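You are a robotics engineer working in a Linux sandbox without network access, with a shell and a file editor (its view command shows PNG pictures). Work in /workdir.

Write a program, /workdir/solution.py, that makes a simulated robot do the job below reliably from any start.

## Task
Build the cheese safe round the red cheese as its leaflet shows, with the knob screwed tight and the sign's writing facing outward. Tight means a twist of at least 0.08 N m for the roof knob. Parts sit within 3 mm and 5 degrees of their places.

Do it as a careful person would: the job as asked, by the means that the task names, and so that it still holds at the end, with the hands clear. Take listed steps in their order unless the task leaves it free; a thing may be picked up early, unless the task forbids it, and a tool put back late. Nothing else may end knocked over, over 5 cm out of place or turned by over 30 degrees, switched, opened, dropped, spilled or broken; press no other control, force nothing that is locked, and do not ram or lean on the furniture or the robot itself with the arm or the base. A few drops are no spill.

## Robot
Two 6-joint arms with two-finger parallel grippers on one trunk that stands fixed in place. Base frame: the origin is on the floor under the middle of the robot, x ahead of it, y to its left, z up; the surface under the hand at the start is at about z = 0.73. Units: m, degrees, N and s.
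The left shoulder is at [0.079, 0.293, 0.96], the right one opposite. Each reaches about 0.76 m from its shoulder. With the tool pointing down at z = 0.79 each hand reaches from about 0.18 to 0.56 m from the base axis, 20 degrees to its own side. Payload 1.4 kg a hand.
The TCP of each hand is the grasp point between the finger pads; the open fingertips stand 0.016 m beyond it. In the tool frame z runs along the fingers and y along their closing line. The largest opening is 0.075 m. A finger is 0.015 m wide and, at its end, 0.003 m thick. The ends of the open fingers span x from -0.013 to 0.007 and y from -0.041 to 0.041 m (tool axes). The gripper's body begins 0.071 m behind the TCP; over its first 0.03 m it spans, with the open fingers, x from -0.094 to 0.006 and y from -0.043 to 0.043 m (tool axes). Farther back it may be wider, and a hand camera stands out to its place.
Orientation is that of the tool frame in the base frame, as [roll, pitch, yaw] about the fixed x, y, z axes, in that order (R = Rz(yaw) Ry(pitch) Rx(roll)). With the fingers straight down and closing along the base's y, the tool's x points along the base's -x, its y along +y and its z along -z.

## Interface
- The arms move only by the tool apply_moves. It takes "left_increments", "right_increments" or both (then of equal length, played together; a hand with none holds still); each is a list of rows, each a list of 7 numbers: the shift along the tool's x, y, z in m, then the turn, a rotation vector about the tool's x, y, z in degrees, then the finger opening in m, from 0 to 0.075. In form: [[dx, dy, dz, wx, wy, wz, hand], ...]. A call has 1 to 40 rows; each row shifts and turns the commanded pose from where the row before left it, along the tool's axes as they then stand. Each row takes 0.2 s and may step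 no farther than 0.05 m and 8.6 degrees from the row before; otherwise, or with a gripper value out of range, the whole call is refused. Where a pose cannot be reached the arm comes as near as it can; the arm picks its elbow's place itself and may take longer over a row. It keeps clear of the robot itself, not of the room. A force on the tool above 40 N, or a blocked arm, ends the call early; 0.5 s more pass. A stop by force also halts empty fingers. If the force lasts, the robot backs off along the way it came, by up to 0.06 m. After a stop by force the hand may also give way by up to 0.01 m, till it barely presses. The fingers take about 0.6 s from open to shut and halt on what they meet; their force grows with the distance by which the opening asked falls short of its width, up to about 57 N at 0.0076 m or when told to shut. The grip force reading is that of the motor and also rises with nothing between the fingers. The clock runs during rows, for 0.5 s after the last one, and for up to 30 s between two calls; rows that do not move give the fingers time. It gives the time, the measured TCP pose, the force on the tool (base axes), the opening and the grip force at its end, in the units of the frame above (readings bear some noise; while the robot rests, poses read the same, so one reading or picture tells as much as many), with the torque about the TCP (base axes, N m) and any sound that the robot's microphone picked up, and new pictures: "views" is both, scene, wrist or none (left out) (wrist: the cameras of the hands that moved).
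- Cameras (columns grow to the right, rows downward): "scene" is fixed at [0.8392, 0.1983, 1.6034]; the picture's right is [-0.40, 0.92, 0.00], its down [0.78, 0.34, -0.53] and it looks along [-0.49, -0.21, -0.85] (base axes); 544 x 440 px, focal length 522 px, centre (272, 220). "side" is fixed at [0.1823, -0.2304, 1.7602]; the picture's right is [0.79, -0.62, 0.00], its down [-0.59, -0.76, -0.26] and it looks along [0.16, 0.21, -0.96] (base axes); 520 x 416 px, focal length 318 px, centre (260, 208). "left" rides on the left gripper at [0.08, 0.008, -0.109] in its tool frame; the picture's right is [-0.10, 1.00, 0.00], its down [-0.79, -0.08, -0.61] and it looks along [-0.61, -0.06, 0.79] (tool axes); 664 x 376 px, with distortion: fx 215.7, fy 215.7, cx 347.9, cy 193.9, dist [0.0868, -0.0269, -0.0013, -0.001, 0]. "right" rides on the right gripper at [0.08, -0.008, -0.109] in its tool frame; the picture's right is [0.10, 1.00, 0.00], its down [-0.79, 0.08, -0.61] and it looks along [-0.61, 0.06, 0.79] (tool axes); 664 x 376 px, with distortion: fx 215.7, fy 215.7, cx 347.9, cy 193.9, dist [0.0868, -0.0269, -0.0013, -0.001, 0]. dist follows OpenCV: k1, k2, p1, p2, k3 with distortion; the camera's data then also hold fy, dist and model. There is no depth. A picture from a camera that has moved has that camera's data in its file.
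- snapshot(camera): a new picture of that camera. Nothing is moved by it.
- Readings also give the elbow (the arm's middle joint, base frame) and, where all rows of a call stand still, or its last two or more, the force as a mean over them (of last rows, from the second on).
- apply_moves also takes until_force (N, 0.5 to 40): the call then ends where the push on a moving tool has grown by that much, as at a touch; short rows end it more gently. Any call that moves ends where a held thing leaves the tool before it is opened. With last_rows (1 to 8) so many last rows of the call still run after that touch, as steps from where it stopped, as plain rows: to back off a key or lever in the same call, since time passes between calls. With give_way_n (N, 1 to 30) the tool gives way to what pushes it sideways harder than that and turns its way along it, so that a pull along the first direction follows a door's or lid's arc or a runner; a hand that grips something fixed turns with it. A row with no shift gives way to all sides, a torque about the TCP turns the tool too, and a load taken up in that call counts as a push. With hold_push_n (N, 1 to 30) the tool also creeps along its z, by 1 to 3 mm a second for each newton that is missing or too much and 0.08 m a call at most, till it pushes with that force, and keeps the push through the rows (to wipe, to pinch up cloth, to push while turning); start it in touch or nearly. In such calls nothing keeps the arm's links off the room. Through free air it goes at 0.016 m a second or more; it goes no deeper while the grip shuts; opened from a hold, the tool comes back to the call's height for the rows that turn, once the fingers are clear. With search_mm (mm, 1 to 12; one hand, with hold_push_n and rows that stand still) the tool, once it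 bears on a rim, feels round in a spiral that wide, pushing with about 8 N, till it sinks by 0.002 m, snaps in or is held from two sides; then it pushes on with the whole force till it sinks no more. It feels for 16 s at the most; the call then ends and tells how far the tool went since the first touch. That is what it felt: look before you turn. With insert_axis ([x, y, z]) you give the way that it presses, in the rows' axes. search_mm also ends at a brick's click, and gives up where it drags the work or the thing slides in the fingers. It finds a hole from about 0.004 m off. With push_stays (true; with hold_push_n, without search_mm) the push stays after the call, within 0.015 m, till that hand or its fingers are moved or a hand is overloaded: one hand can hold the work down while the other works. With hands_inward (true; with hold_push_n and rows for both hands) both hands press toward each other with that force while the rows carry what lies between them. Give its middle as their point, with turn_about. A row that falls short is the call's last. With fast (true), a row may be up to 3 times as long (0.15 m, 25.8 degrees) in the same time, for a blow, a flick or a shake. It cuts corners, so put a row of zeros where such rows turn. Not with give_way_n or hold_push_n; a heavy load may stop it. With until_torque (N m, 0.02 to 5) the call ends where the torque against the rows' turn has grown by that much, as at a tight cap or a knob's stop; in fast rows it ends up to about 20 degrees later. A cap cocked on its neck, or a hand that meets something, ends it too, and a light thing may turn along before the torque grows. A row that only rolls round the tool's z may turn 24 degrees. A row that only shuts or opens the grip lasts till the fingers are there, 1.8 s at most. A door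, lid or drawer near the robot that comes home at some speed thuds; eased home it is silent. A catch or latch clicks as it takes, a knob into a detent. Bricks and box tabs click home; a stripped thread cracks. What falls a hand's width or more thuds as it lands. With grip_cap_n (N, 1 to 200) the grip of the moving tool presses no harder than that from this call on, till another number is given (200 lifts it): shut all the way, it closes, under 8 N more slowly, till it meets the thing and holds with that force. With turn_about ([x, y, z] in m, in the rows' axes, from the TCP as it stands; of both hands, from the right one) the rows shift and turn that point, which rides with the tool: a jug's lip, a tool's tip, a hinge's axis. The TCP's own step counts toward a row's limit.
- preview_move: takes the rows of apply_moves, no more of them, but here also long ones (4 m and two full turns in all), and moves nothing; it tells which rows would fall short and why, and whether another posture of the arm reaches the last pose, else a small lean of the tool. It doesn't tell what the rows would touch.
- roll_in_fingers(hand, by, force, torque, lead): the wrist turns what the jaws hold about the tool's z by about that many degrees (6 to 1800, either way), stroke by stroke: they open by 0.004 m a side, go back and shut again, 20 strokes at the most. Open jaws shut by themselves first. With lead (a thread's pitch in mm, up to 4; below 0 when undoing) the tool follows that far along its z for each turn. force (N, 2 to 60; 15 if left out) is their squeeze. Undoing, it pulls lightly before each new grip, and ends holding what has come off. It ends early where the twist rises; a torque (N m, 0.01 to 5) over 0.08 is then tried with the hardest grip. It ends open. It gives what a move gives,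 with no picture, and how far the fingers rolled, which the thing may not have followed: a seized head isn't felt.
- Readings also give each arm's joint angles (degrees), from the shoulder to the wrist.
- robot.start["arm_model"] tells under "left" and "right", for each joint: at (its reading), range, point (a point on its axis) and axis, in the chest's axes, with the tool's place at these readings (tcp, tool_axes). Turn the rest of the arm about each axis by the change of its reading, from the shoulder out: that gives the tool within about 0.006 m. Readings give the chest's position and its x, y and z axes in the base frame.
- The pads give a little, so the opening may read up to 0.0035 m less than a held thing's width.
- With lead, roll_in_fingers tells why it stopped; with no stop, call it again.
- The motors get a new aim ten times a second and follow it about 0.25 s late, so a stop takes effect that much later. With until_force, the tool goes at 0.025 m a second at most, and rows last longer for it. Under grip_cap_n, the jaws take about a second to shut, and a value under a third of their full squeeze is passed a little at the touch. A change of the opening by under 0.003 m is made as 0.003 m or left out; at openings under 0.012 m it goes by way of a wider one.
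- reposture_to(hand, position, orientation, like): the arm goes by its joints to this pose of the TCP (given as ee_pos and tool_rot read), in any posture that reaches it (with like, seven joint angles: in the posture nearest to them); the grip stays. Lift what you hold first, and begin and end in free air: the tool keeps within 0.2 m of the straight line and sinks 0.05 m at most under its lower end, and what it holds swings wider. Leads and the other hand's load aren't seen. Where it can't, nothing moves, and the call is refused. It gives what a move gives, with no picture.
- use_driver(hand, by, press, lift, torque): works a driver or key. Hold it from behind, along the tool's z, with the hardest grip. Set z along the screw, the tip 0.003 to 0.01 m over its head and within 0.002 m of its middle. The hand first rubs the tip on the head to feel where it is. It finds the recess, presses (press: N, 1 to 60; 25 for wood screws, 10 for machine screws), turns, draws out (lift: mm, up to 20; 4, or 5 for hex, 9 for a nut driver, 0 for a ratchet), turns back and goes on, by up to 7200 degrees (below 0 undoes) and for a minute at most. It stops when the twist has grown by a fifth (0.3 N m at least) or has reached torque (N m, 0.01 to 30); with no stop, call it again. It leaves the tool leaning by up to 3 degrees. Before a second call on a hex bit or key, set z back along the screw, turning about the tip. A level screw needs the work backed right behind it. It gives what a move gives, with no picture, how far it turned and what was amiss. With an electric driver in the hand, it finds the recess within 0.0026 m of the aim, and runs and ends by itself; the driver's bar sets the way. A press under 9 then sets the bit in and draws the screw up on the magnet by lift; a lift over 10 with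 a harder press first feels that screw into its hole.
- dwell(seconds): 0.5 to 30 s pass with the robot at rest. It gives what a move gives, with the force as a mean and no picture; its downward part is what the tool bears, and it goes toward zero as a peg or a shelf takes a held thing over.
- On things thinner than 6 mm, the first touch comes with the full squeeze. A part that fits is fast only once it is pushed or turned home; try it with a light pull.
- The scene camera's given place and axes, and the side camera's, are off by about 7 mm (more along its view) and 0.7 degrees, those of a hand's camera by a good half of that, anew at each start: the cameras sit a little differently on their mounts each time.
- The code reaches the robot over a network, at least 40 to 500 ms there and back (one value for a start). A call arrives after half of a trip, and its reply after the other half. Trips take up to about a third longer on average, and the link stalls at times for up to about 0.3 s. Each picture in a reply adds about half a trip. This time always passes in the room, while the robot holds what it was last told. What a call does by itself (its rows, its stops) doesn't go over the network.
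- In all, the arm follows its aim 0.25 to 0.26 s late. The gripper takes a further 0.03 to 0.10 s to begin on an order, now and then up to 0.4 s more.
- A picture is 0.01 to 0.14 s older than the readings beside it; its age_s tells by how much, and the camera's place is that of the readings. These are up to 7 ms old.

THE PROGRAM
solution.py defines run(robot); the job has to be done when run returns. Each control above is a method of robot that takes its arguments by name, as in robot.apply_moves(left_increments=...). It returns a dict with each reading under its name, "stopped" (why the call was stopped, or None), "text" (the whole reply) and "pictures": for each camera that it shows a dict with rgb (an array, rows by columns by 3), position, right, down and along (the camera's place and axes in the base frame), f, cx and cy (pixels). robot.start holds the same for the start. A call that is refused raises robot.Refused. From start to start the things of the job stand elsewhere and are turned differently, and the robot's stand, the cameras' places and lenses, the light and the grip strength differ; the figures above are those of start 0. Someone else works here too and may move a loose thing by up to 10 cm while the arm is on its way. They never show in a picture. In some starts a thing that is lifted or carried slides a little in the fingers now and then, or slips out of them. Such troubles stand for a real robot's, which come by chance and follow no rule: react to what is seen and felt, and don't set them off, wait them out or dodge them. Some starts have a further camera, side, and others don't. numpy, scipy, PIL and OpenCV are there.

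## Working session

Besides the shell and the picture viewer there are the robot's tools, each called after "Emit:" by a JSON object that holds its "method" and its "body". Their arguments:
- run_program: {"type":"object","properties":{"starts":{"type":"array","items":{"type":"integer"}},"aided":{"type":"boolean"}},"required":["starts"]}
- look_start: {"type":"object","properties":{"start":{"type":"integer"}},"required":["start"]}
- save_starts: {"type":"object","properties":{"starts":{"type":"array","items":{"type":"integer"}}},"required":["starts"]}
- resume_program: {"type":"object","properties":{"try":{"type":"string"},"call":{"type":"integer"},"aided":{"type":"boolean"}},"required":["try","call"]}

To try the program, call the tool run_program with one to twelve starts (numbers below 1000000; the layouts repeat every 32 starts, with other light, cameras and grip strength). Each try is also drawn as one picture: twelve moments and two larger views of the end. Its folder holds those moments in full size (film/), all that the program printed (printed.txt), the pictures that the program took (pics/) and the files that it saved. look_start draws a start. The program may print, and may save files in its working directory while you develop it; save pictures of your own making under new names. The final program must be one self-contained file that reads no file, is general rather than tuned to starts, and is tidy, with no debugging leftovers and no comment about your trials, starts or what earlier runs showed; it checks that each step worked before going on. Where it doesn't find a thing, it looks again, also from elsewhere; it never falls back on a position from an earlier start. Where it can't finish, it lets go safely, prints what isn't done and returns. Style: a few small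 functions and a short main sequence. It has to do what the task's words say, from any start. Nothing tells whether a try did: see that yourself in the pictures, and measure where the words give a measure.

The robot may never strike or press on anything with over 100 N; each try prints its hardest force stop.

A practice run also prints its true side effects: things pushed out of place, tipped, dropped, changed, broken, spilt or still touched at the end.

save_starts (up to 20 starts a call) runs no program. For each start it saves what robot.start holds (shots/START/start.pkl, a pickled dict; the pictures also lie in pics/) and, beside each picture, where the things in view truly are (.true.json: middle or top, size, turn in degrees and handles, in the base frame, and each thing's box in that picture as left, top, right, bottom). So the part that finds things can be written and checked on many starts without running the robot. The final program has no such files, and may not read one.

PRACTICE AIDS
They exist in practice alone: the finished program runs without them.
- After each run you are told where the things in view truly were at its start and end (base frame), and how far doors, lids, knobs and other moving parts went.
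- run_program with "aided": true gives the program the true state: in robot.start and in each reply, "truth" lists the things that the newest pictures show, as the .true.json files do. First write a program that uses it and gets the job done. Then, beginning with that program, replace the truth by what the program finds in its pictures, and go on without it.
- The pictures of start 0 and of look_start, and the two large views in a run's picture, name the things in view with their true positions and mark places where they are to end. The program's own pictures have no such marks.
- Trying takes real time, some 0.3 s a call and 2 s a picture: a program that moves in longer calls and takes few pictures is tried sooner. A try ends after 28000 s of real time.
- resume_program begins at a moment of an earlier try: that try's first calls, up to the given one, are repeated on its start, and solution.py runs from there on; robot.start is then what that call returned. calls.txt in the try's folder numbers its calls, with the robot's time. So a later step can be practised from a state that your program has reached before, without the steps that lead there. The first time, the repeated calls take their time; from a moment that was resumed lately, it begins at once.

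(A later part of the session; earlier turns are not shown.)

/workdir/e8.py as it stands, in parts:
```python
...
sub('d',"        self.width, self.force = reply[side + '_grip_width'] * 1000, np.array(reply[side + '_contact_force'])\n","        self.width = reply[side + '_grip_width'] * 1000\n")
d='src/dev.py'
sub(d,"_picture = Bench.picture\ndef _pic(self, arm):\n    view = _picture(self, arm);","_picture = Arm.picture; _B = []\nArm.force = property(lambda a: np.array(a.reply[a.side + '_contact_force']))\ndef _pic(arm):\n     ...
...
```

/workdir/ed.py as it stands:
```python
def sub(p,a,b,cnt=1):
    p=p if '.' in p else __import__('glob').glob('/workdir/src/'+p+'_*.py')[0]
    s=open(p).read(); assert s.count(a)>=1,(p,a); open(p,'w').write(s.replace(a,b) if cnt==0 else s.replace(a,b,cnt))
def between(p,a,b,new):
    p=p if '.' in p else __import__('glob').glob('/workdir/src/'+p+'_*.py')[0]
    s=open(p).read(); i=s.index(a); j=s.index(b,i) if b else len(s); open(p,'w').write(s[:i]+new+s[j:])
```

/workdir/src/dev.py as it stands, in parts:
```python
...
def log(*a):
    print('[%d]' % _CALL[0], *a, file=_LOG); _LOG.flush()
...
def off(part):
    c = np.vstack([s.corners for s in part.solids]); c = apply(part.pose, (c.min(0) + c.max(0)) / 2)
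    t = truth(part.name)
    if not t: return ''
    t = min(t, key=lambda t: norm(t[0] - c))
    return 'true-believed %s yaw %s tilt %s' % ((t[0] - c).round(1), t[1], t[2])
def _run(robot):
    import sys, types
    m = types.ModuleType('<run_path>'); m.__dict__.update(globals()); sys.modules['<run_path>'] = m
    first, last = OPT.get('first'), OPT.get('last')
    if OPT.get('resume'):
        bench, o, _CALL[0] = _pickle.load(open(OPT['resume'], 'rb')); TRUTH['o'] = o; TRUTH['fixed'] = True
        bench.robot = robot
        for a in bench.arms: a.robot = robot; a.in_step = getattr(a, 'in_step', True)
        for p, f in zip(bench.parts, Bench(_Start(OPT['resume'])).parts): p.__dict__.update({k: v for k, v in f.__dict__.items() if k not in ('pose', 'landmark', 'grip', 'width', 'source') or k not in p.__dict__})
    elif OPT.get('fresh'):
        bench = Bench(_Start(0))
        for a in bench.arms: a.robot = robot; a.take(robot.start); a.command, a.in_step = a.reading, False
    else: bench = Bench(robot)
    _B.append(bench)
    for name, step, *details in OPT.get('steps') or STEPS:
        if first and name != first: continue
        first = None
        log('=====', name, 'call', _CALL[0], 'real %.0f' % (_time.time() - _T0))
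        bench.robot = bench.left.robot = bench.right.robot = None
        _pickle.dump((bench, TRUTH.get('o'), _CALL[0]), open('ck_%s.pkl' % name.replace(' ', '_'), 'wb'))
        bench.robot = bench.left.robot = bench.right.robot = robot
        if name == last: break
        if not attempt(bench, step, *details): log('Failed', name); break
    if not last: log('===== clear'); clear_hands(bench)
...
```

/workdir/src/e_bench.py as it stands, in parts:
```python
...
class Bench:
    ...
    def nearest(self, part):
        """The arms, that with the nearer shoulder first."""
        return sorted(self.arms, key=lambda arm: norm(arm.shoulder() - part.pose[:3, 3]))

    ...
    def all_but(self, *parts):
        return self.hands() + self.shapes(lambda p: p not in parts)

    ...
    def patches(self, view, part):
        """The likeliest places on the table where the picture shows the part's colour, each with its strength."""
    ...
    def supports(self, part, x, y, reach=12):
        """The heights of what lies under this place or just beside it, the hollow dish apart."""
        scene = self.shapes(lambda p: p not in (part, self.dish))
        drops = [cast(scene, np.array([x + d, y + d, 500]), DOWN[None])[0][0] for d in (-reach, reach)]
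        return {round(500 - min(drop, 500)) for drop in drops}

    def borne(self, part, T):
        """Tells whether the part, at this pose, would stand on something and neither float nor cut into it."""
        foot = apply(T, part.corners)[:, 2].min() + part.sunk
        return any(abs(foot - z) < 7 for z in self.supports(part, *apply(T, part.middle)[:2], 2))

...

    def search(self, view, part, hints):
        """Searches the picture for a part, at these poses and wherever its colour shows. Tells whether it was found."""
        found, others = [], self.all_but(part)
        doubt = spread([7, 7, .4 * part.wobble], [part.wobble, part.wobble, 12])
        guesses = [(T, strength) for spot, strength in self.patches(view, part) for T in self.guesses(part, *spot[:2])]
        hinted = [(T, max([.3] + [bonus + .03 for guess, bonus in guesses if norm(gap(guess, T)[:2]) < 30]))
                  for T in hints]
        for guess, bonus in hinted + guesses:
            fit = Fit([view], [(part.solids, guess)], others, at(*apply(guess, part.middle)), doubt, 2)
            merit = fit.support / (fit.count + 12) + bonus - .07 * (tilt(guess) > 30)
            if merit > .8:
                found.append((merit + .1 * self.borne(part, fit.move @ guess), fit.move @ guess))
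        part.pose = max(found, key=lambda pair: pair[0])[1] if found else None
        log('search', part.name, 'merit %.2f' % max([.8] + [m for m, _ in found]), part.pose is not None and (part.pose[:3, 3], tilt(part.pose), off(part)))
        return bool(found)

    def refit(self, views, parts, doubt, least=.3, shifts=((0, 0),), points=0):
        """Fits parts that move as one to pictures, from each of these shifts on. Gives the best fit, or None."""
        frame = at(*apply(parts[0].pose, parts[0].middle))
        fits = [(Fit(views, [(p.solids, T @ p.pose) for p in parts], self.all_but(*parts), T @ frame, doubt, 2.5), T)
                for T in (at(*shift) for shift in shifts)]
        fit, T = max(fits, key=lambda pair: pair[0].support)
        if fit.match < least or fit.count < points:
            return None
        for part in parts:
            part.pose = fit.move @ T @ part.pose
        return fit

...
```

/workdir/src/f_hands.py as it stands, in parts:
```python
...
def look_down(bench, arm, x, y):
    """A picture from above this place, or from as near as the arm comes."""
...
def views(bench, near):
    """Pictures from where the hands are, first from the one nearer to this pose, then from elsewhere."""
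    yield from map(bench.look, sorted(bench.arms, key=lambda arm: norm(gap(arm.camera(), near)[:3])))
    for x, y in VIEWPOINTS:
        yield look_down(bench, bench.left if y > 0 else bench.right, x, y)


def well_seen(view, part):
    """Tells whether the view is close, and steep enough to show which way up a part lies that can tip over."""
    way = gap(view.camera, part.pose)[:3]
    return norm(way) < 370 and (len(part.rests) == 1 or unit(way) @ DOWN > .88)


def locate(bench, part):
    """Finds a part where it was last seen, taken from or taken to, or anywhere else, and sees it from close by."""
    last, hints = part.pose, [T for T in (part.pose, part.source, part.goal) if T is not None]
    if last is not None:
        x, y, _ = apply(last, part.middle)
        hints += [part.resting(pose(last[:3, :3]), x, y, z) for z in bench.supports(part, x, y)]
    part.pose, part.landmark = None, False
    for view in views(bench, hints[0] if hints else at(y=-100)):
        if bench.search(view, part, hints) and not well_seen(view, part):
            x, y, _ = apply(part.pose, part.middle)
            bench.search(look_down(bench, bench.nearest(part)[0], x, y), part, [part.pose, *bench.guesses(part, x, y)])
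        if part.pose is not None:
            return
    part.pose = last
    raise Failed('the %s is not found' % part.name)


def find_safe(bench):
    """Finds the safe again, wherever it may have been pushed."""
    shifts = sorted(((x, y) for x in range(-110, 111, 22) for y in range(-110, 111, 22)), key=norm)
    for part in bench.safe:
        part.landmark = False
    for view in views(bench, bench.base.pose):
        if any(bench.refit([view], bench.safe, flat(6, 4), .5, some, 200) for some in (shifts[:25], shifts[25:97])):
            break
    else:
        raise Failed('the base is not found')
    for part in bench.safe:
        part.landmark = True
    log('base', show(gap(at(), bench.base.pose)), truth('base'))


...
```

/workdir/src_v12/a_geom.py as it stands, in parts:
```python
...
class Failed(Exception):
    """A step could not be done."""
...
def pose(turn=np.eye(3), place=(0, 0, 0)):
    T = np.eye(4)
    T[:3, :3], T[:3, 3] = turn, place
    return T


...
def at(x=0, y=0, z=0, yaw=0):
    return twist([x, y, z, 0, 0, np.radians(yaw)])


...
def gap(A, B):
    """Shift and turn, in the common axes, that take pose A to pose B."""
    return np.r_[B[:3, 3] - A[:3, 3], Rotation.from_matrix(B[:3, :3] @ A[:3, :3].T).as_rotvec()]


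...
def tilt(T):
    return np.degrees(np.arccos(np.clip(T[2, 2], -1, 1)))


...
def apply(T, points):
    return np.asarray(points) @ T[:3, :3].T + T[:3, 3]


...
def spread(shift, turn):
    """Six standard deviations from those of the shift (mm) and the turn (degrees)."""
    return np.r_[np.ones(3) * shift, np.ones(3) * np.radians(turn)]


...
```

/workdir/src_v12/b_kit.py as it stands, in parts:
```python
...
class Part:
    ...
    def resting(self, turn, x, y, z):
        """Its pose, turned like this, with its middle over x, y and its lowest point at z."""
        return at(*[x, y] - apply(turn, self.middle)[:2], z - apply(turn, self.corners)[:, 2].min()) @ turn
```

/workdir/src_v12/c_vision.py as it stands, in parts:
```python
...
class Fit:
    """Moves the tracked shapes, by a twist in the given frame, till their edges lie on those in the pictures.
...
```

```bash
cd /workdir && python3 - <<'E'
from ed import *
between('e','    def search(self, view, part, hints):','    def refit(self','''    def search(self, views, part, hints):
        """Searches pictures for a part, at these poses and where the first shows its colour. Gives its pose or None.

        A part that has tipped over offers more poses to fit by chance, but matches less well where it does lie so.
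        """
        found, others = [], self.all_but(part)
        doubt = spread([7, 7, .4 * part.wobble], [part.wobble, part.wobble, 12])
        guesses = [(T, bonus) for spot, bonus in self.patches(views[0], part) for T in self.guesses(part, *spot[:2])]
        hinted = [(T, max([.3] + [bonus + .03 for guess, bonus in guesses if norm(gap(guess, T)[:2]) < 30]))
                  for T in hints]
        for guess, bonus in hinted + guesses:
            fit = Fit(views, [(part.solids, guess)], others, at(*apply(guess, part.middle)), doubt, 2)
            merit, over = fit.support / (fit.count + 12) + bonus, .06 * (tilt(guess) > 30)
            if merit > .8 + over:
                found.append((merit + over + .1 * self.borne(part, fit.move @ guess), fit.move @ guess))
        log('search', part.name, 'merit %.2f' % max([.8] + [m for m, _ in found]), bool(found) and told(part, max(found, key=lambda pair: pair[0])[1]))
        return max(found, key=lambda pair: pair[0])[1] if found else None

''')
between('f','def well_seen(view, part):','def find_safe','''def locate(bench, part):
    """Finds a part where it was last seen, taken from or taken to, or anywhere else.

    If it was seen from afar, or may have tipped over, a second picture from above has to bear this out.
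    """
    last, hints = part.pose, [T for T in (part.pose, part.source, part.goal) if T is not None]
    if last is not None:
        x, y, _ = apply(last, part.middle)
        hints += [part.resting(pose(last[:3, :3]), x, y, z) for z in bench.supports(part, x, y)]
    part.landmark = False
    for view in views(bench, hints[0] if hints else at(y=-100)):
        found = bench.search([view], part, hints)
        if found is not None and (len(part.rests) > 1 or norm(gap(view.camera, found)[:3]) > 370):
            part.pose, (x, y, _) = found, apply(found, part.middle)
            above = look_down(bench, bench.nearest(part)[0], x, y)
            found = bench.search([above, view], part, [found, *bench.guesses(part, x, y)])
        part.pose = last if found is None else found
        if found is not None:
            return
    raise Failed('the %s is not found' % part.name)


''')
sub('src/dev.py','def _run(robot):','''def told(part, T):
    was, part.pose = part.pose, T; r = (T[:3, 3], tilt(T), off(part)); part.pose = was
    return r
def _run(robot):''')
E
sed -n '/^def locate/,/^def find_safe/p' src/f_hands.py
```

```text
def locate(bench, part):
    """Finds a part where it was last seen, taken from or taken to, or anywhere else.

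    If it was seen from afar, or may have tipped over, a second picture from above has to bear this out.
    """
    last, hints = part.pose, [T for T in (part.pose, part.source, part.goal) if T is not None]
    if last is not None:
        x, y, _ = apply(last, part.middle)
        hints += [part.resting(pose(last[:3, :3]), x, y, z) for z in bench.supports(part, x, y)]
    part.landmark = False
    for view in views(bench, hints[0] if hints else at(y=-100)):
        found = bench.search([view], part, hints)
        if found is not None and (len(part.rests) > 1 or norm(gap(view.camera, found)[:3]) > 370):
            part.pose, (x, y, _) = found, apply(found, part.middle)
            above = look_down(bench, bench.nearest(part)[0], x, y)
            found = bench.search([above, view], part, [found, *bench.guesses(part, x, y)])
        part.pose = last if found is None else found
        if found is not None:
            return
    raise Failed('the %s is not found' % part.name)


def find_safe(bench):
```

```bash
cd /workdir && cat build.sh && wc -l src/*.py && cat src/f_hands.py
```

```text
#!/bin/bash
# usage: build.sh [experiment file | final]
cd /workdir
if [ "$1" = final ]; then cat src/[a-h]_*.py | grep -v '^ *log(' > solution.py
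else cat src/[a-h]_*.py $1 src/dev.py > solution.py; fi
python3 -m py_compile solution.py && wc -l solution.py
  187 src/a_geom.py
   71 src/b_kit.py
  165 src/c_vision.py
  271 src/d_arm.py
  123 src/dev.py
  224 src/e_bench.py
  306 src/f_hands.py
  242 src/g_steps.py
   32 src/h_main.py
 1621 total


# ---------------------------------------------------------------- handling

SPIRAL = np.array([(np.cos(2.4 * k) * k ** .5, np.sin(2.4 * k) * k ** .5) for k in range(15)]) * 1.1
DEEP = 10
VIEWPOINTS = [(-190, -260), (-190, 130), (-190, -60), (-60, 190), (-60, -330), (-170, 300), (-40, -100), (-170, -400)]
ROUND = range(0, 360, 30)


def stand_by(bench, arm, *busy):
    """Puts the arm aside of the other hand and of these poses of it, where its camera sees the safe."""
    x, y = bench.base.pose[:2, 3]
    aside = max(225, *[arm.sign * (T[1, 3] - y) + 215 for T in (bench.other(arm).tool(), *busy)])
    goal = arm.within_reach(aim((x - 40, y + arm.sign * aside, 160), -30 * arm.sign, 35), 8)
    if goal is None or norm(gap(arm.tool(), goal)[:3]) > 35:
        bench.travel(arm, goal)
    if arm.opening:
        arm.fingers(0)


def look_down(bench, arm, x, y):
    """A picture from above this place, or from as near as the arm comes."""
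    goal = arm.within_reach(aim((x, y, 210), 0, 5), 8)
    if goal is not None:
        if norm(gap(bench.other(arm).tool(), goal)[:2]) < 220:
            stand_by(bench, bench.other(arm), goal)
        arm.opening = 75
        bench.travel(arm, goal)
    return bench.look(arm)


def views(bench, near):
    """Pictures from where the hands are, first from the one nearer to this pose, then from elsewhere."""
    yield from map(bench.look, sorted(bench.arms, key=lambda arm: norm(gap(arm.camera(), near)[:3])))
    for x, y in VIEWPOINTS:
        yield look_down(bench, bench.left if y > 0 else bench.right, x, y)


def locate(bench, part):
    """Finds a part where it was last seen, taken from or taken to, or anywhere else.

    If it was seen from afar, or may have tipped over, a second picture from above has to bear this out.
    """
    last, hints = part.pose, [T for T in (part.pose, part.source, part.goal) if T is not None]
    if last is not None:
        x, y, _ = apply(last, part.middle)
        hints += [part.resting(pose(last[:3, :3]), x, y, z) for z in bench.supports(part, x, y)]
    part.landmark = False
    for view in views(bench, hints[0] if hints else at(y=-100)):
        found = bench.search([view], part, hints)
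        if found is not None and (len(part.rests) > 1 or norm(gap(view.camera, found)[:3]) > 370):
            part.pose, (x, y, _) = found, apply(found, part.middle)
            above = look_down(bench, bench.nearest(part)[0], x, y)
            found = bench.search([above, view], part, [found, *bench.guesses(part, x, y)])
        part.pose = last if found is None else found
        if found is not None:
            return
    raise Failed('the %s is not found' % part.name)


def find_safe(bench):
    """Finds the safe again, wherever it may have been pushed."""
    shifts = sorted(((x, y) for x in range(-110, 111, 22) for y in range(-110, 111, 22)), key=norm)
    for part in bench.safe:
        part.landmark = False
    for view in views(bench, bench.base.pose):
        if any(bench.refit([view], bench.safe, flat(6, 4), .5, some, 200) for some in (shifts[:25], shifts[25:97])):
            break
    else:
        raise Failed('the base is not found')
    for part in bench.safe:
        part.landmark = True
    log('base', show(gap(at(), bench.base.pose)), truth('base'))


def best_grip(bench, arms, part, grips, seats, opening, rise, margin=2):
    """The arm (rather the first), the tool pose in the part's frame and the seat that are easiest and most clear."""
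    known = {}

    def merit(arm, T, rise):
        key = arm.side, rise, (T.round(2) + 0).tobytes()
        if key not in known:
            ease = min(arm.ease(T), arm.ease(raised(T, rise)))
            room = bench.room(arm, T, opening, [part]) if ease > margin else -1
            lean = 180 - tilt(T)
            known[key] = min(ease, 16, 4 * ease - 18) + 2 * min(room, 10) - .1 * lean if room > 1.5 else -99
        return known[key]

    def misses(arm, T):
        return sum(arm is other and norm(gap(tried, T) / spread(60, 20)) < 1 for other, tried in part.tried)
    best, least = None, -99
    for arm in arms:
        for grip in grips:
            here, penalty = merit(arm, part.pose @ grip, 40), 4 * misses(arm, part.pose @ grip)
            for seat in seats if here - penalty > least else ():
                there, turn = merit(arm, seat @ grip, rise), np.degrees(norm(gap(part.pose, seat)[3:]))
                both = min(here, there) + .01 * (here + there) - 1e-3 * turn - penalty
                if both > least and there > -99:
                    best, least = (arm, grip, seat), both
        least += 8 * (best is not None)
    log('grip', part.name, *(best[0].side, best[1][:3, 3].round(), 'lean %.0f' % (180 - tilt(best[1])), 'head %.0f %.0f' % tuple(np.degrees(np.arctan2(-(T @ best[1])[0, 1], (T @ best[1])[1, 1])) for T in (part.pose, best[2])), 'merit %.0f' % (least - 8 * (len(arms) - list(arms).index(best[0])))) if best else ())
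    if best is None:
        raise Awkward('no way to hold the ' + part.name)
    return best


def close_in(bench, arm, goal, within=1.2):
    """Brings the tool to the goal in free air, and checks it in a picture."""
    arm.slide(goal)
    arm.steady()
    view = bench.look(arm)
    if norm(gap(arm.tool(), goal)[:3]) > within:
        arm.correct(goal)
    return view


def pick(bench, arm, part, grip, width):
    """Grips the part, which is that wide, with the tool at this pose in its frame, and lifts it."""
    arm.opening = min(width + 20, 75)
    for _ in range(3):
        hover = raised(part.pose @ grip, 40)
        bench.travel(arm, hover)
        if not bench.sees(bench.look(arm), part):
            part.landmark = False
            raise Failed('the %s is not where it was' % part.name)
        log('hover', part.name, show(gap(hover, raised(part.pose @ grip, 40))), off(part))
        if norm(gap(hover, part.pose @ grip)[:2]) < 5:
            break
    close_in(bench, arm, part.pose @ grip)
    arm.fingers(0, grip_cap_n=part.squeeze)
    log('gripped', part.name, arm.width)
    if not max(width - 4, 1) < arm.width < width + 4:
        part.landmark = False
        raise Failed('the fingers missed the ' + part.name)
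    bench.look(arm)
    arm.held, part.landmark, part.source, part.width = part, False, part.pose, arm.width
    part.grip = inv(arm.tool()) @ part.pose
    arm.slide(raised(arm.aimed(), 35), pace=6)
    bench.follow([bench.look(arm)], arm)


def holding(arm, place, force=0):
    """The command that keeps the held part at this pose while it presses down with that force."""
    return arm.pressing(place @ inv(arm.held.grip), force * DOWN, place[:3, 3])


def sink(arm, mouth, above, below):
    """Lowers the held part from above this pose, step by step, till it stops. Gives how far under the pose that is."""
    aimed, height, step = raised(mouth, above), np.inf, 10
    top = holding(arm, aimed)
    way, drift = line(arm.command, top, 8) + arm.shake_out(top), np.zeros(2)
    while step > .1:
        start, aimed = aimed, at(*-drift, -step) @ aimed
        arm.play(way + [holding(arm, T) for T in line(start, aimed, 2.6 + step / 5)])
        miss, level = gap(mouth, arm.held.pose), aimed[2, 3] - mouth[2, 3]
        before, height = height, miss[2]
        log('   step', show(miss), 'level %.0f' % level)
        if abs(before - height) < .4 * step and height - level > (6 if height < 2.5 else 11):
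            break
        way, drift = [], .7 * miss[:2].clip(-3, 3) * (height > 1.5)
        step = min(5 + max(-height - 4, 0) / 2, level + below)
    log('sink', show(miss), 'level %.0f' % level, off(arm.held))
    return -height


def press(arm, place, stir=0):
    """Presses the held part toward this pose, stirring it by that much. Gives how far above the pose it stays."""
    low = raised(place, -3)
    end = holding(arm, low, 3)
    circle = [holding(arm, at(stir * np.cos(a), stir * np.sin(a)) @ low, 3) for a in np.arange(0, 7, 1.2) if stir]
    arm.play(line(arm.command, end, 4) + circle + [end])
    log('press', show(gap(place, arm.held.pose)))
    return arm.held.pose[2, 3] - place[2, 3]


def feel_rim(arm, mouth):
    """Sets the held part down beside its hole, which tells how far it reaches down from the fingers."""
    sunk = sink(arm, mouth @ at(*arm.held.beside), 22, 26)
    arm.held.pose = raised(arm.held.pose, sunk)
    arm.held.grip = inv(arm.tool()) @ arm.held.pose
    log('rim %.1f' % sunk)


def try_seat(arm, home, depth):
    """Lowers the held part toward its home, with a stir unless loose posts guide it. Gives how far above it stays."""
    short = depth - sink(arm, raised(home, depth), 15, depth + 16)
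    if depth < POST_LENGTH:
        short += press(arm, raised(home, short), 3)
        if 0 < short < depth - 4:
            short = press(arm, home)
    log('tried %.1f' % short, off(arm.held))
    return short


def set_down(arm, home):
    """Sets the held part down on a level place till it lands close to its home. Tells whether it did."""
    lead = np.zeros(2)
    for _ in range(5):
        sink(arm, at(*lead) @ home, 15, 7)
        miss = gap(home, arm.held.pose)[:2]
        log('tried %.1f' % norm(miss))
        if norm(miss) < .6 * arm.held.slack:
            return True
        lead -= miss / 3
    return False


def try_round(bench, arm, host, seat, depth, offsets):
    """Looks, feels for the rim and tries these offsets from the seat. Tells whether the held part went home."""
    arm.play(line(arm.command, holding(arm, raised(host.pose @ seat, depth + 22)), 8))
    arm.steady()
    pictures, seen = bench.watch(arm)
    bench.follow(pictures, arm)
    if not seen and host is bench.base:
        raise Failed('the base is not where it was')
    if not depth:
        return set_down(arm, host.pose @ seat)
    if depth >= DEEP and host is bench.base:
        feel_rim(arm, raised(host.pose @ seat, depth))
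    for x, y in offsets:
        short = try_seat(arm, host.pose @ at(x, y) @ seat, depth)
        if depth < DEEP and short > 3:
            bench.follow([bench.look(arm)], arm)
            short = gap(host.pose @ seat, arm.held.pose)[2]
            log('tried %.1f' % short, 'seen')
        if short < min(3, depth - 3):
            return True
        if short < depth - 6:
            break
    return False


def insert(bench, arm, host, seat, depth):
    """Puts the held part down into its seat, which is given in the host's frame and that deep."""
    bench.travel(arm, raised(host.pose @ seat, depth + 23) @ inv(arm.held.grip))
    for offsets in np.split(SPIRAL, 3) * 2:
        with suppress(Stopped):
            if try_round(bench, arm, host, seat, depth, offsets):
                arm.play(line(arm.command, holding(arm, arm.held.pose, 1), 10))
                return
    raise Failed('the %s does not go in' % arm.held.name)


def lift(arm, *heights):
    """Raises the hand by the first of these heights that it reaches, or else as well as it can."""
    rises = [raised(arm.tool(), height) for height in heights]
    goal = next((T for T in rises if arm.ease(T) > 1), arm.within_reach(rises[-1]))
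    if goal is not None:
        arm.slide(goal)


def let_go(arm):
    """Opens the fingers, at first only a little so as not to flick the part, and lifts the hand off."""
    arm.held = None
    for opening in arm.width + np.array([4, 21]):
        arm.fingers(min(opening, 75))
    lift(arm, 45, 35)


def check_seated(bench, arm, part, seat, depth):
    """Makes sure by pictures that the part is at its seat; it then counts as a piece of the safe."""
    pictures, _ = bench.watch(arm)
    doubt = spread(.6, .4) if depth >= DEEP else spread([1.5, 1.5, 3 if depth else .5], 1.5)
    part.pose = bench.base.pose @ seat
    fit = bench.refit(pictures, [part], doubt, .3 if depth >= DEEP else .4)
    log('settled', part.name, fit and fit.match, show(gap(bench.base.pose @ seat, part.pose)), off(part))
    rise = apply(part.pose - bench.base.pose @ seat, part.corners)[:, 2]
    part.landmark = fit is not None and abs(rise).max() < 3 and norm(fit.twist[3:]) < np.radians(4.5)
    if not part.landmark or norm(fit.twist[:2]) > part.slack:
        raise Failed('the %s is not seated' % part.name)
    bench.safe.append(part)


def install(bench, part, arms, grips, width, seats, depth=0, host=None, margin=2):
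    """Takes the part to the easiest of the seats, which are that deep and given in the frame of the base or host."""
    host = host or bench.base
    if not part.landmark:
        locate(bench, part)
    homes = [host.pose @ seat for seat in seats]
    arm, grip, home = best_grip(bench, arms, part, grips, homes, min(width + 20, 75), depth + 23, margin)
    seat, part.goal = inv(host.pose) @ home, home
    part.tried.append((arm, part.pose @ grip))
    stand_by(bench, bench.other(arm), part.pose @ grip, home @ grip)
    pick(bench, arm, part, grip, width)
    insert(bench, arm, host, seat, depth)
    let_go(arm)
    if host is bench.base:
        check_seated(bench, arm, part, seat, depth)
    else:
        locate(bench, part)


def free_hands(bench):
    """After a mishap: puts back what a hand still holds, and lifts the hands off."""
    for arm in bench.arms:
        if arm.held:
            with suppress(Failed):
                arm.fingers(0)
                with suppress(Stopped):
                    lift(arm, 20)
                arm.steady()
                insert(bench, arm, bench.board, arm.held.source, arm.held.sunk)
        with suppress(Failed):
            let_go(arm)
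            arm.steady()
```

```bash
cd /workdir && cat src/e_bench.py && cat src/dev.py && cat o.py
```

```text
# ---------------------------------------------------------------- looking

class Bench:
    """The arms, and what is known of the things on the table."""

    def __init__(self, robot):
        self.left, self.right = self.arms = Arm(robot, 'left'), Arm(robot, 'right')
        self.board, self.base = Part('board', BENCH, at()), Part('base', BASE, at())
        self.posts = [Part('post', POST, at(70, y, 28, yaw), .3, sunk=15) for y, yaw in POST_RACK]
        self.screens = [Part('screen', SCREEN, at(-32 - 46 * k, 252, 13), .2, sunk=17) for k in range(4)]
        self.roof = Part('roof', ROOF, at(30, -218, 21.4), 1.8)
        self.sign = Part('sign', SIGN, at(-175, 117, 12), .3, sunk=10, beside=(0, 7))
        self.dish = Part('dish', DISH, weight=.6, wobble=3, slack=2.4)
        self.cheese = Part('cheese', CHEESE, weight=1, squeeze=4.5, wobble=8)
        self.knob = Part('knob', KNOB, weight=.1, squeeze=20, rests=[at(), tipped(69)])
        self.parts = [self.board, self.base, self.dish, self.cheese, *self.posts, *self.screens,
                      self.roof, self.knob, self.sign]
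        self.safe = [self.base]

    def other(self, arm):
        return self.right if arm is self.left else self.left

    def nearest(self, part):
        """The arms, that with the nearer shoulder first."""
        return sorted(self.arms, key=lambda arm: norm(arm.shoulder() - part.pose[:3, 3]))

    def shapes(self, test=lambda part: True):
        return [(part.solids, part.pose) for part in self.parts if part.pose is not None and test(part)]

    def hands(self):
        return [arm.shape() for arm in self.arms]

    def all_but(self, *parts):
        return self.hands() + self.shapes(lambda p: p not in parts)

    def look(self, arm, view=None):
        """Takes a picture and finds the camera's true pose in it from the landmarks."""
        view = view or arm.picture()
        marks, others = self.shapes(lambda p: p.landmark), self.shapes(lambda p: not p.landmark) + self.hands()
        doubt = arm.expect(arm.camera)[1] + np.diag(spread(.7, .2) ** 2)
        fit = Fit([view], marks, others, view.camera, doubt * 2)
        if fit.match < .68:
            wider = Fit([view], marks, others, view.camera, doubt * 12)
            if wider.match > max(fit.match + .08, .55) and wider.count > .8 * fit.count:
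                fit, arm.doubt = wider, arm.doubt * 2
        view.located = fit.match > .3 and fit.count > 60
        if view.located:
            arm.learn(arm.camera, view.camera @ inv(twist(fit.twist)), fit.information)
            self.left.site = self.right.site = at(*(self.left.board_place() + self.right.board_place()) / 2)
        view.camera = arm.camera()
        return view

    def find_board(self, arm):
        """Roughly, by its green; then by its edges. Tells whether it was found."""
        view = arm.picture()
        arm.seat_camera(view)
        colour = tint(cv2.blur(view.rgb, (3, 3)))
        green = np.where((colour[..., 0] < -.06) & (colour[..., 1] > .08), 1, -1).astype(np.float32)
        grid = np.mgrid[:len(green):4, :green.shape[1]:4][::-1].transpose(1, 2, 0).astype(float)
        hidden = cast(self.hands(), view.camera[:3, 3], view.rays(grid.reshape(-1, 2)))[1].reshape(grid.shape[:2]) >= 0
        green *= cv2.resize((~hidden & view.shows(grid)).astype(np.float32), green.shape[::-1])
        spots = np.mgrid[-255:165:12, -380:400:12, 10:11].reshape(3, -1).T
        seen = cast(self.shapes(), view.camera[:3, 3], unit(spots - view.camera[:3, 3]))[3]
        expected = np.where(seen[:, 1] > seen[:, 0], 1, -.6)
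        local, root = apply(inv(view.camera), spots), np.linalg.cholesky(arm.expect(arm.camera)[1])

        def score(steps, stage):
            twists = steps @ root.T
            points = (local - twists[:, None, :3]) @ Rotation.from_rotvec(twists[:, 3:]).as_matrix()
            soft = cv2.GaussianBlur(green, (0, 0), 1 + 10 * .7 ** stage)
            values = cv2.remap(soft, view.project(points).astype(np.float32), None, cv2.INTER_LINEAR)
            return (values * expected).mean(1) - .001 * (steps ** 2).sum(1)
        view.camera = view.camera @ twist(root @ best_of(score, 6, 12, 500))
        hand = arm.shape()[0], view.camera @ inv(arm.camera()) @ arm.tool()
        fit = Fit([view], self.shapes(), [hand], at(-50, 0, BOARD_TOP), spread(5, 1.5))
        if fit.match > .42 and fit.count > 200:
            arm.learn(arm.camera, inv(fit.move) @ view.camera, np.diag(spread(1.5, .3) ** -2))
            view.camera = arm.camera()
            return self.look(arm, view).located
        return False

    def patches(self, view, part):
        """The likeliest places on the table where the picture shows the part's colour, each with its strength."""
        height = BOARD_TOP + .6 * np.ptp(part.corners, axis=0).min()
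        spots = np.mgrid[-260:140:3, -480:480:3, 0:1][..., 0].transpose(1, 2, 0) + [0, 0, height]
        pixels, eye, own = view.pixels(spots), view.camera[:3, 3], tint(part.solids[0].colour)
        hits = cast(self.all_but(part), eye, unit(spots.reshape(-1, 3) - eye))
        _, which, _, known = [a.reshape(*spots.shape[:2], -1) for a in hits]
        seen, colour = view.shows(pixels) & ~np.isin(which[..., 0], (0, 1)), tint(sample(view.rgb, pixels))
        board = colour[seen & (known == GREEN).all(-1)]
        if len(board) < 100:
            return
        miss = (colour - np.median(board, 0) - .85 * (own - tint(np.array(GREEN)))) / [.05 + .2 * own[0], .06, .4]
        like = np.exp(-.5 * (miss ** 2).sum(-1)) * seen * (norm((tint(known) - own)[..., :2], axis=-1) > .1)
        size = max(solid.radius for solid in part.solids) / 6
        blobs = cv2.GaussianBlur(like, (0, 0), size) - cv2.GaussianBlur(like, (0, 0), 3 * size)
        for _ in range(3):
            k = np.unravel_index(blobs.argmax(), blobs.shape)
            if blobs[k] > .15:
                yield spots[k], blobs[k]
            blobs[norm(spots - spots[k], axis=-1) < 12 * size] = 0

    def supports(self, part, x, y, reach=12):
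        """The heights of what lies under this place or just beside it, the hollow dish apart."""
        scene = self.shapes(lambda p: p not in (part, self.dish))
        drops = [cast(scene, np.array([x + d, y + d, 500]), DOWN[None])[0][0] for d in (-reach, reach)]
        return {round(500 - min(drop, 500)) for drop in drops}

    def borne(self, part, T):
        """Tells whether the part, at this pose, would stand on something and neither float nor cut into it."""
        foot = apply(T, part.corners)[:, 2].min() + part.sunk
        return any(abs(foot - z) < 7 for z in self.supports(part, *apply(T, part.middle)[:2], 2))

    def guesses(self, part, x, y):
        """The poses in which the part may lie at this place."""
        turns = [at(yaw=yaw) @ rest for rest in part.rests for yaw in range(0, 360 if tilt(rest) else 1, 30)]
        return [part.resting(turn, x, y, z) for z in self.supports(part, x, y) for turn in turns]

    def search(self, views, part, hints):
        """Searches pictures for a part, at these poses and where the first shows its colour. Gives its pose or None.

        A part that has tipped over offers more poses to fit by chance, but matches less well where it does lie so.
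        """
        found, others = [], self.all_but(part)
        doubt = spread([7, 7, .4 * part.wobble], [part.wobble, part.wobble, 12])
        guesses = [(T, bonus) for spot, bonus in self.patches(views[0], part) for T in self.guesses(part, *spot[:2])]
        hinted = [(T, max([.3] + [bonus + .03 for guess, bonus in guesses if norm(gap(guess, T)[:2]) < 30]))
                  for T in hints]
        for guess, bonus in hinted + guesses:
            fit = Fit(views, [(part.solids, guess)], others, at(*apply(guess, part.middle)), doubt, 2)
            merit, over = fit.support / (fit.count + 12) + bonus, .06 * (tilt(guess) > 30)
            if merit > .8 + over:
                found.append((merit + over + .1 * self.borne(part, fit.move @ guess), fit.move @ guess))
        log('search', part.name, 'merit %.2f' % max([.8] + [m for m, _ in found]), bool(found) and told(part, max(found, key=lambda pair: pair[0])[1]))
        return max(found, key=lambda pair: pair[0])[1] if found else None

    def refit(self, views, parts, doubt, least=.3, shifts=((0, 0),), points=0):
        """Fits parts that move as one to pictures, from each of these shifts on. Gives the best fit, or None."""
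        frame = at(*apply(parts[0].pose, parts[0].middle))
        fits = [(Fit(views, [(p.solids, T @ p.pose) for p in parts], self.all_but(*parts), T @ frame, doubt, 2.5), T)
                for T in (at(*shift) for shift in shifts)]
        fit, T = max(fits, key=lambda pair: pair[0].support)
        if fit.match < least or fit.count < points:
            return None
        for part in parts:
            part.pose = fit.move @ T @ part.pose
        return fit

    def sees(self, view, part):
        """Tells whether the part is still about where it was, and notes where exactly."""
        loose = spread([1.5, 1.5, .5] + np.array([.3, .3, .35]) * part.wobble, [part.wobble, part.wobble, 5])
        doubt = spread([1, 1, .3], .5) if part.landmark else loose
        return self.refit([view], [part], doubt, .45) is not None

    def follow(self, views, arm):
        """Fits what the arm holds to pictures, also where it has slid down or turned in the fingers."""
        part, tool = arm.held, arm.tool()
        upright, sinking, turning = at(*tool[:3, 3]), spread([.8, .8, 2.5], .6), spread([3, .7, 3], [.7, 5, 1])
        guesses = [(drop, upright, sinking) for drop in (0, 5, 11, 18)] + [(drop, tool, turning) for drop in (0, 8)]
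        best, found = None, None
        for drop, frame, doubt in guesses:
            guess = raised(part.pose, -drop)
            fit = Fit(views, [(part.solids, guess)], self.all_but(part), frame, doubt, 2.5)
            if best is None or (fit.match > max(best.match + .02, .55) and fit.support > 1.05 * best.support):
                best, found = fit, fit.move @ guess
        if best.match > .4 and best.count > 30:
            part.pose, part.grip = found, inv(tool) @ found
        return best.match

    def watch(self, arm):
        """Brings the safe's pose up to date. Gives both hands' pictures, this one's first, and whether it shows."""
        own = self.look(arm)
        seen = self.refit([own], self.safe, flat(.8, .4))
        side = self.look(self.other(arm))
        safe = self.shapes(lambda p: p in self.safe)
        fit = Fit([side], safe, self.all_but(*self.safe), self.base.pose, spread(1, .3), 2.5)
        side.camera = inv(fit.move) @ side.camera
        return [own, side] if fit.match > .3 else [own], max(fit.match, seen.match if seen else 0) > .38

    def room(self, arm, tool, opening=None, but=()):
        """How clear the hand, with what it holds, would be of the things on the table."""
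        ours = [(hand_shape(round(arm.width if opening is None else opening)), tool)]
        if arm.held:
            ours.append((arm.held.solids, tool @ arm.held.grip))
        return clearance(ours, self.shapes(lambda p: p is not arm.held and p not in but))

    def rooms(self, arm, q):
        """The tool's place over the table, and its room from the things, the other hand and the arm's limits."""
        tool, opening = arm.true_chain(q)[0], round(arm.width if arm.held else arm.opening)
        apart = clearance([(hand_shape(opening), tool)], [self.other(arm).shape()], 65) - 40
        return tool[:2, 3], np.array([self.room(arm, tool, opening), apart, 25 if arm.margin(q) > -1 else -25])

    def spare(self, arm, commands, ends, floor):
        """The least room along the commands beyond what is needed, which grows with the distance from the ends."""
        q, least = arm.q, 0
        for A, B in zip([arm.command] + commands, commands):
            for command in line(A, B, 12):
                q = arm.settle(arm.chain, command, q)
                place, room = self.rooms(arm, q)
                needed = np.min([there - 2.5 + .3 * norm(place - end) for end, there in ends], 0).clip(max=[18, 0, 0])
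                least = min(least, (room - needed).min(), 0 if (room > needed.clip(max=4)).all() else floor)
                if least <= floor:
                    return least
        return least

    def travel(self, arm, goal):
        """Goes to the goal by the first way that is well clear of the things, the other hand and the trunk."""
        if goal is None:
            raise Failed('the %s arm cannot reach' % arm.side)
        end = arm.joints_for(goal)
        ends = [self.rooms(arm, q) for q in (arm.settle(arm.chain, arm.command, arm.q), end + arm.bend(end))]
        best, most = None, -14
        for way in arm.ways(arm.aimed(), goal):
            commands = arm.route(way, 32)
            spare = self.spare(arm, commands, ends, most)
            if spare > most:
                best, most = commands, spare
            if most >= 0:
                break
        log('travel', arm.side, 'spare %.1f' % most, best and len(best))
        if best is None:
            raise Failed('no clear way for the %s arm' % arm.side)
        arm.play(best)

# ======== development harness ========
import time as _time, pickle as _pickle, os as _os
np.set_printoptions(precision=2, suppress=True, linewidth=200)
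_LOG = open('dev.log', 'w'); _N = [0]; _T0 = _time.time(); _CALL = [0]; TRUTH = {}
def log(*a):
    print('[%d]' % _CALL[0], *a, file=_LOG); _LOG.flush()
def show(x): return np.r_[x[:3], np.degrees(x[3:])]
_fit_init = Fit.__init__
def _weights(view, shapes, others):
    E = Edges(view, shapes, others, 3)
    return E.pixels.astype(np.float32), nearest_edges(*E.scan(4), np.zeros(len(E.points)), 1)[1].astype(np.float32)
def _fit(self, views, tracked, others, frame, doubt, *a, **k):
    _fit_init(self, views, tracked, others, frame, doubt, *a, **k)
    import sys
    view = views[0]
    who = sys._getframe(1).f_code.co_name
    fr = sys._getframe(1)
    if who == '<listcomp>': fr = sys._getframe(2); who = fr.f_code.co_name
    p = fr.f_locals.get('part') or (fr.f_locals.get('parts') or [None])[0]; who += ':' + p.name if p is not None else ''
    if who.startswith('follow'): _FOL.append('%.2f/%d' % (self.match, self.count))
    if who.startswith(('follow', 'search')) or len(fr.f_locals.get('shifts', ())) > 1: return
    log('   fit', getattr(view, 'n', -1), who, 'm %.2f n %d' % (self.match, self.count), show(self.twist))
    if hasattr(view, 'n') and DRAW:
        try:
            view.marks.append((who, *_weights(view, [(s, self.move @ T) for s, T in tracked], others)))
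            _pickle.dump(view.marks, open('m%03d.pkl' % view.n, 'wb'))
        except Exception as e: pass
Fit.__init__ = _fit
_FOL = []
DRAW = True; _TR = []
_picture = Arm.picture; _B = []
Arm.force = property(lambda a: np.array(a.reply[a.side + '_contact_force']))
def _pic(arm):
    self = _B[-1]; view = _picture(arm); _N[0] += 1; view.n = _N[0]; view.marks = []
    if DRAW:
        cv2.imwrite('p%03d.png' % view.n, view.rgb[..., ::-1].astype(np.uint8))
        _pickle.dump(dict(lens=dict(f=view.f, dist=view.lens, cx=view.centre[0] + .4, cy=view.centre[1] + .4), side=arm.side, camera=view.camera, parts=[(p.name, p.pose, p.landmark, p.grip) for p in self.parts], hands=[(a.width, a.tool()) for a in self.arms], errors=arm.errors, doubt=arm.doubt, q=arm.q), open('s%03d.pkl' % view.n, 'wb'))
    log('picture', view.n, arm.side); _TR.append((view.n, [(t['name'], np.array(t['centre']) * 1000 - TRUTH.get('o', 0), t.get('yaw'), t.get('tilt')) for t in TRUTH.get('now', []) if 'centre' in t]))
    return view
Arm.picture = _pic
class _Robot:
    def __init__(s, r): s._r = r; s.start = r.start; s.Refused = r.Refused; s.note(r.start)
    def note(s, r):
        if 'truth' in r:
            TRUTH['now'] = r['truth']
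            for t in r['truth']:
                if t['name'] in ('roof knob', 'cheese dish', 'waxed cheese truckle'): TRUTH[t['name']] = t
            for t in r['truth']:
                if 'board' in t['name'] and 'o' not in TRUTH: TRUTH['o'] = np.array(t['centre']) * [1000, 1000, 0] + [45, -12, 730]
    def __getattr__(s, name):
        f = getattr(s._r, name)
        def g(**k):
            r = f(**k); _CALL[0] += 1; s.note(r)
            if name != 'snapshot' and 'text' in r:
                extra = [l for l in r['text'].split('\n') if not l.startswith(('time_s', 'left_', 'right_', 'chest', 'left joints allow', 'right joints allow', 'pictures', 'truth'))]
                if extra or r.get('stopped'): log('   !!', name, r.get('stopped'), [e for e in extra if e != r.get('stopped')])
            return r
        return g
def truth(name):
    return [(np.round(np.array(t['centre']) * 1000 - TRUTH.get('o', 0)).tolist(), t['yaw'], t['tilt']) for t in TRUTH.get('now', []) + [TRUTH[k] for k in ('roof knob', 'cheese dish', 'waxed cheese truckle') if k in TRUTH] if {'cheese': 'truckle', 'roof': 'safe roof'}.get(name, name) in t['name']]
_play = Arm.play
def _p(self, commands, **o):
    try: _play(self, commands, **o)
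    except Stopped: log('   !! stopped at', self.tool()[:3, 3], 'F', self.force); raise
    log(self.side, len(commands), 'rows', o or '', 'tool', self.tool()[:3, 3], 'lag', (self.reading - self.command)[:3, 3], 'F', self.force, 'w %.1f' % self.width, 't', self.reply['time_s'])
    _REC.append((self.side, self.q, self.settle(self.chain, self.command, self.q), self.force, self.reply[self.side + '_moment'], _CALL[0], self.errors, self.width, self.reply[self.side + '_grip_force']))
_REC = []
Arm.play = _p
_follow = Bench.follow
def _fol(self, views, arm):
    part = arm.held; before = part.pose; _FOL.clear(); m = _follow(self, views, arm)
    log('   follow', views[0].n, part.name, 'm %.2f' % m, show(gap(before, part.pose)), off(part), *_FOL)
    for view in views: mark(self, view, part)
    return m
Bench.follow = _fol
def mark(self, view, part):
    if not DRAW: return
    try:
        view.marks.append((part.name, *_weights(view, [(part.solids, part.pose)], self.all_but(part)))); _pickle.dump(view.marks, open('m%03d.pkl' % view.n, 'wb'))
    except Exception: pass
def off(part):
    c = np.vstack([s.corners for s in part.solids]); c = apply(part.pose, (c.min(0) + c.max(0)) / 2)
    t = truth(part.name)
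    if not t: return ''
    t = min(t, key=lambda t: norm(t[0] - c))
    return 'true-believed %s yaw %s tilt %s' % ((t[0] - c).round(1), t[1], t[2])
def told(part, T):
    was, part.pose = part.pose, T; r = (T[:3, 3], tilt(T), off(part)); part.pose = was
    return r
def _run(robot):
    import sys, types
    m = types.ModuleType('<run_path>'); m.__dict__.update(globals()); sys.modules['<run_path>'] = m
    first, last = OPT.get('first'), OPT.get('last')
    if OPT.get('resume'):
        bench, o, _CALL[0] = _pickle.load(open(OPT['resume'], 'rb')); TRUTH['o'] = o; TRUTH['fixed'] = True
        bench.robot = robot
        for a in bench.arms: a.robot = robot; a.in_step = getattr(a, 'in_step', True)
        for p, f in zip(bench.parts, Bench(_Start(OPT['resume'])).parts): p.__dict__.update({k: v for k, v in f.__dict__.items() if k not in ('pose', 'landmark', 'grip', 'width', 'source') or k not in p.__dict__})
    elif OPT.get('fresh'):
        bench = Bench(_Start(0))
        for a in bench.arms: a.robot = robot; a.take(robot.start); a.command, a.in_step = a.reading, False
    else: bench = Bench(robot)
    _B.append(bench)
    for name, step, *details in OPT.get('steps') or STEPS:
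        if first and name != first: continue
        first = None
        log('=====', name, 'call', _CALL[0], 'real %.0f' % (_time.time() - _T0))
        bench.robot = bench.left.robot = bench.right.robot = None
        _pickle.dump((bench, TRUTH.get('o'), _CALL[0]), open('ck_%s.pkl' % name.replace(' ', '_'), 'wb'))
        bench.robot = bench.left.robot = bench.right.robot = robot
        if name == last: break
        if not attempt(bench, step, *details): log('Failed', name); break
    if not last: log('===== clear'); clear_hands(bench)
def run(robot):
    try: _run(_Robot(robot))
    except Exception:
        import traceback; log(traceback.format_exc()); print(traceback.format_exc()[-600:])
    _pickle.dump(_REC, open('rec.pkl', 'wb')); _pickle.dump(_TR, open('truth.pkl', 'wb'))
    log('===== end real %.0f s cpu %.0f' % (_time.time() - _T0, _time.process_time()))

class _Start:
    def __init__(s, _): s.start = _pickle.load(open('/workdir/shots/0/start.pkl', 'rb'))

OPT = dict()
```

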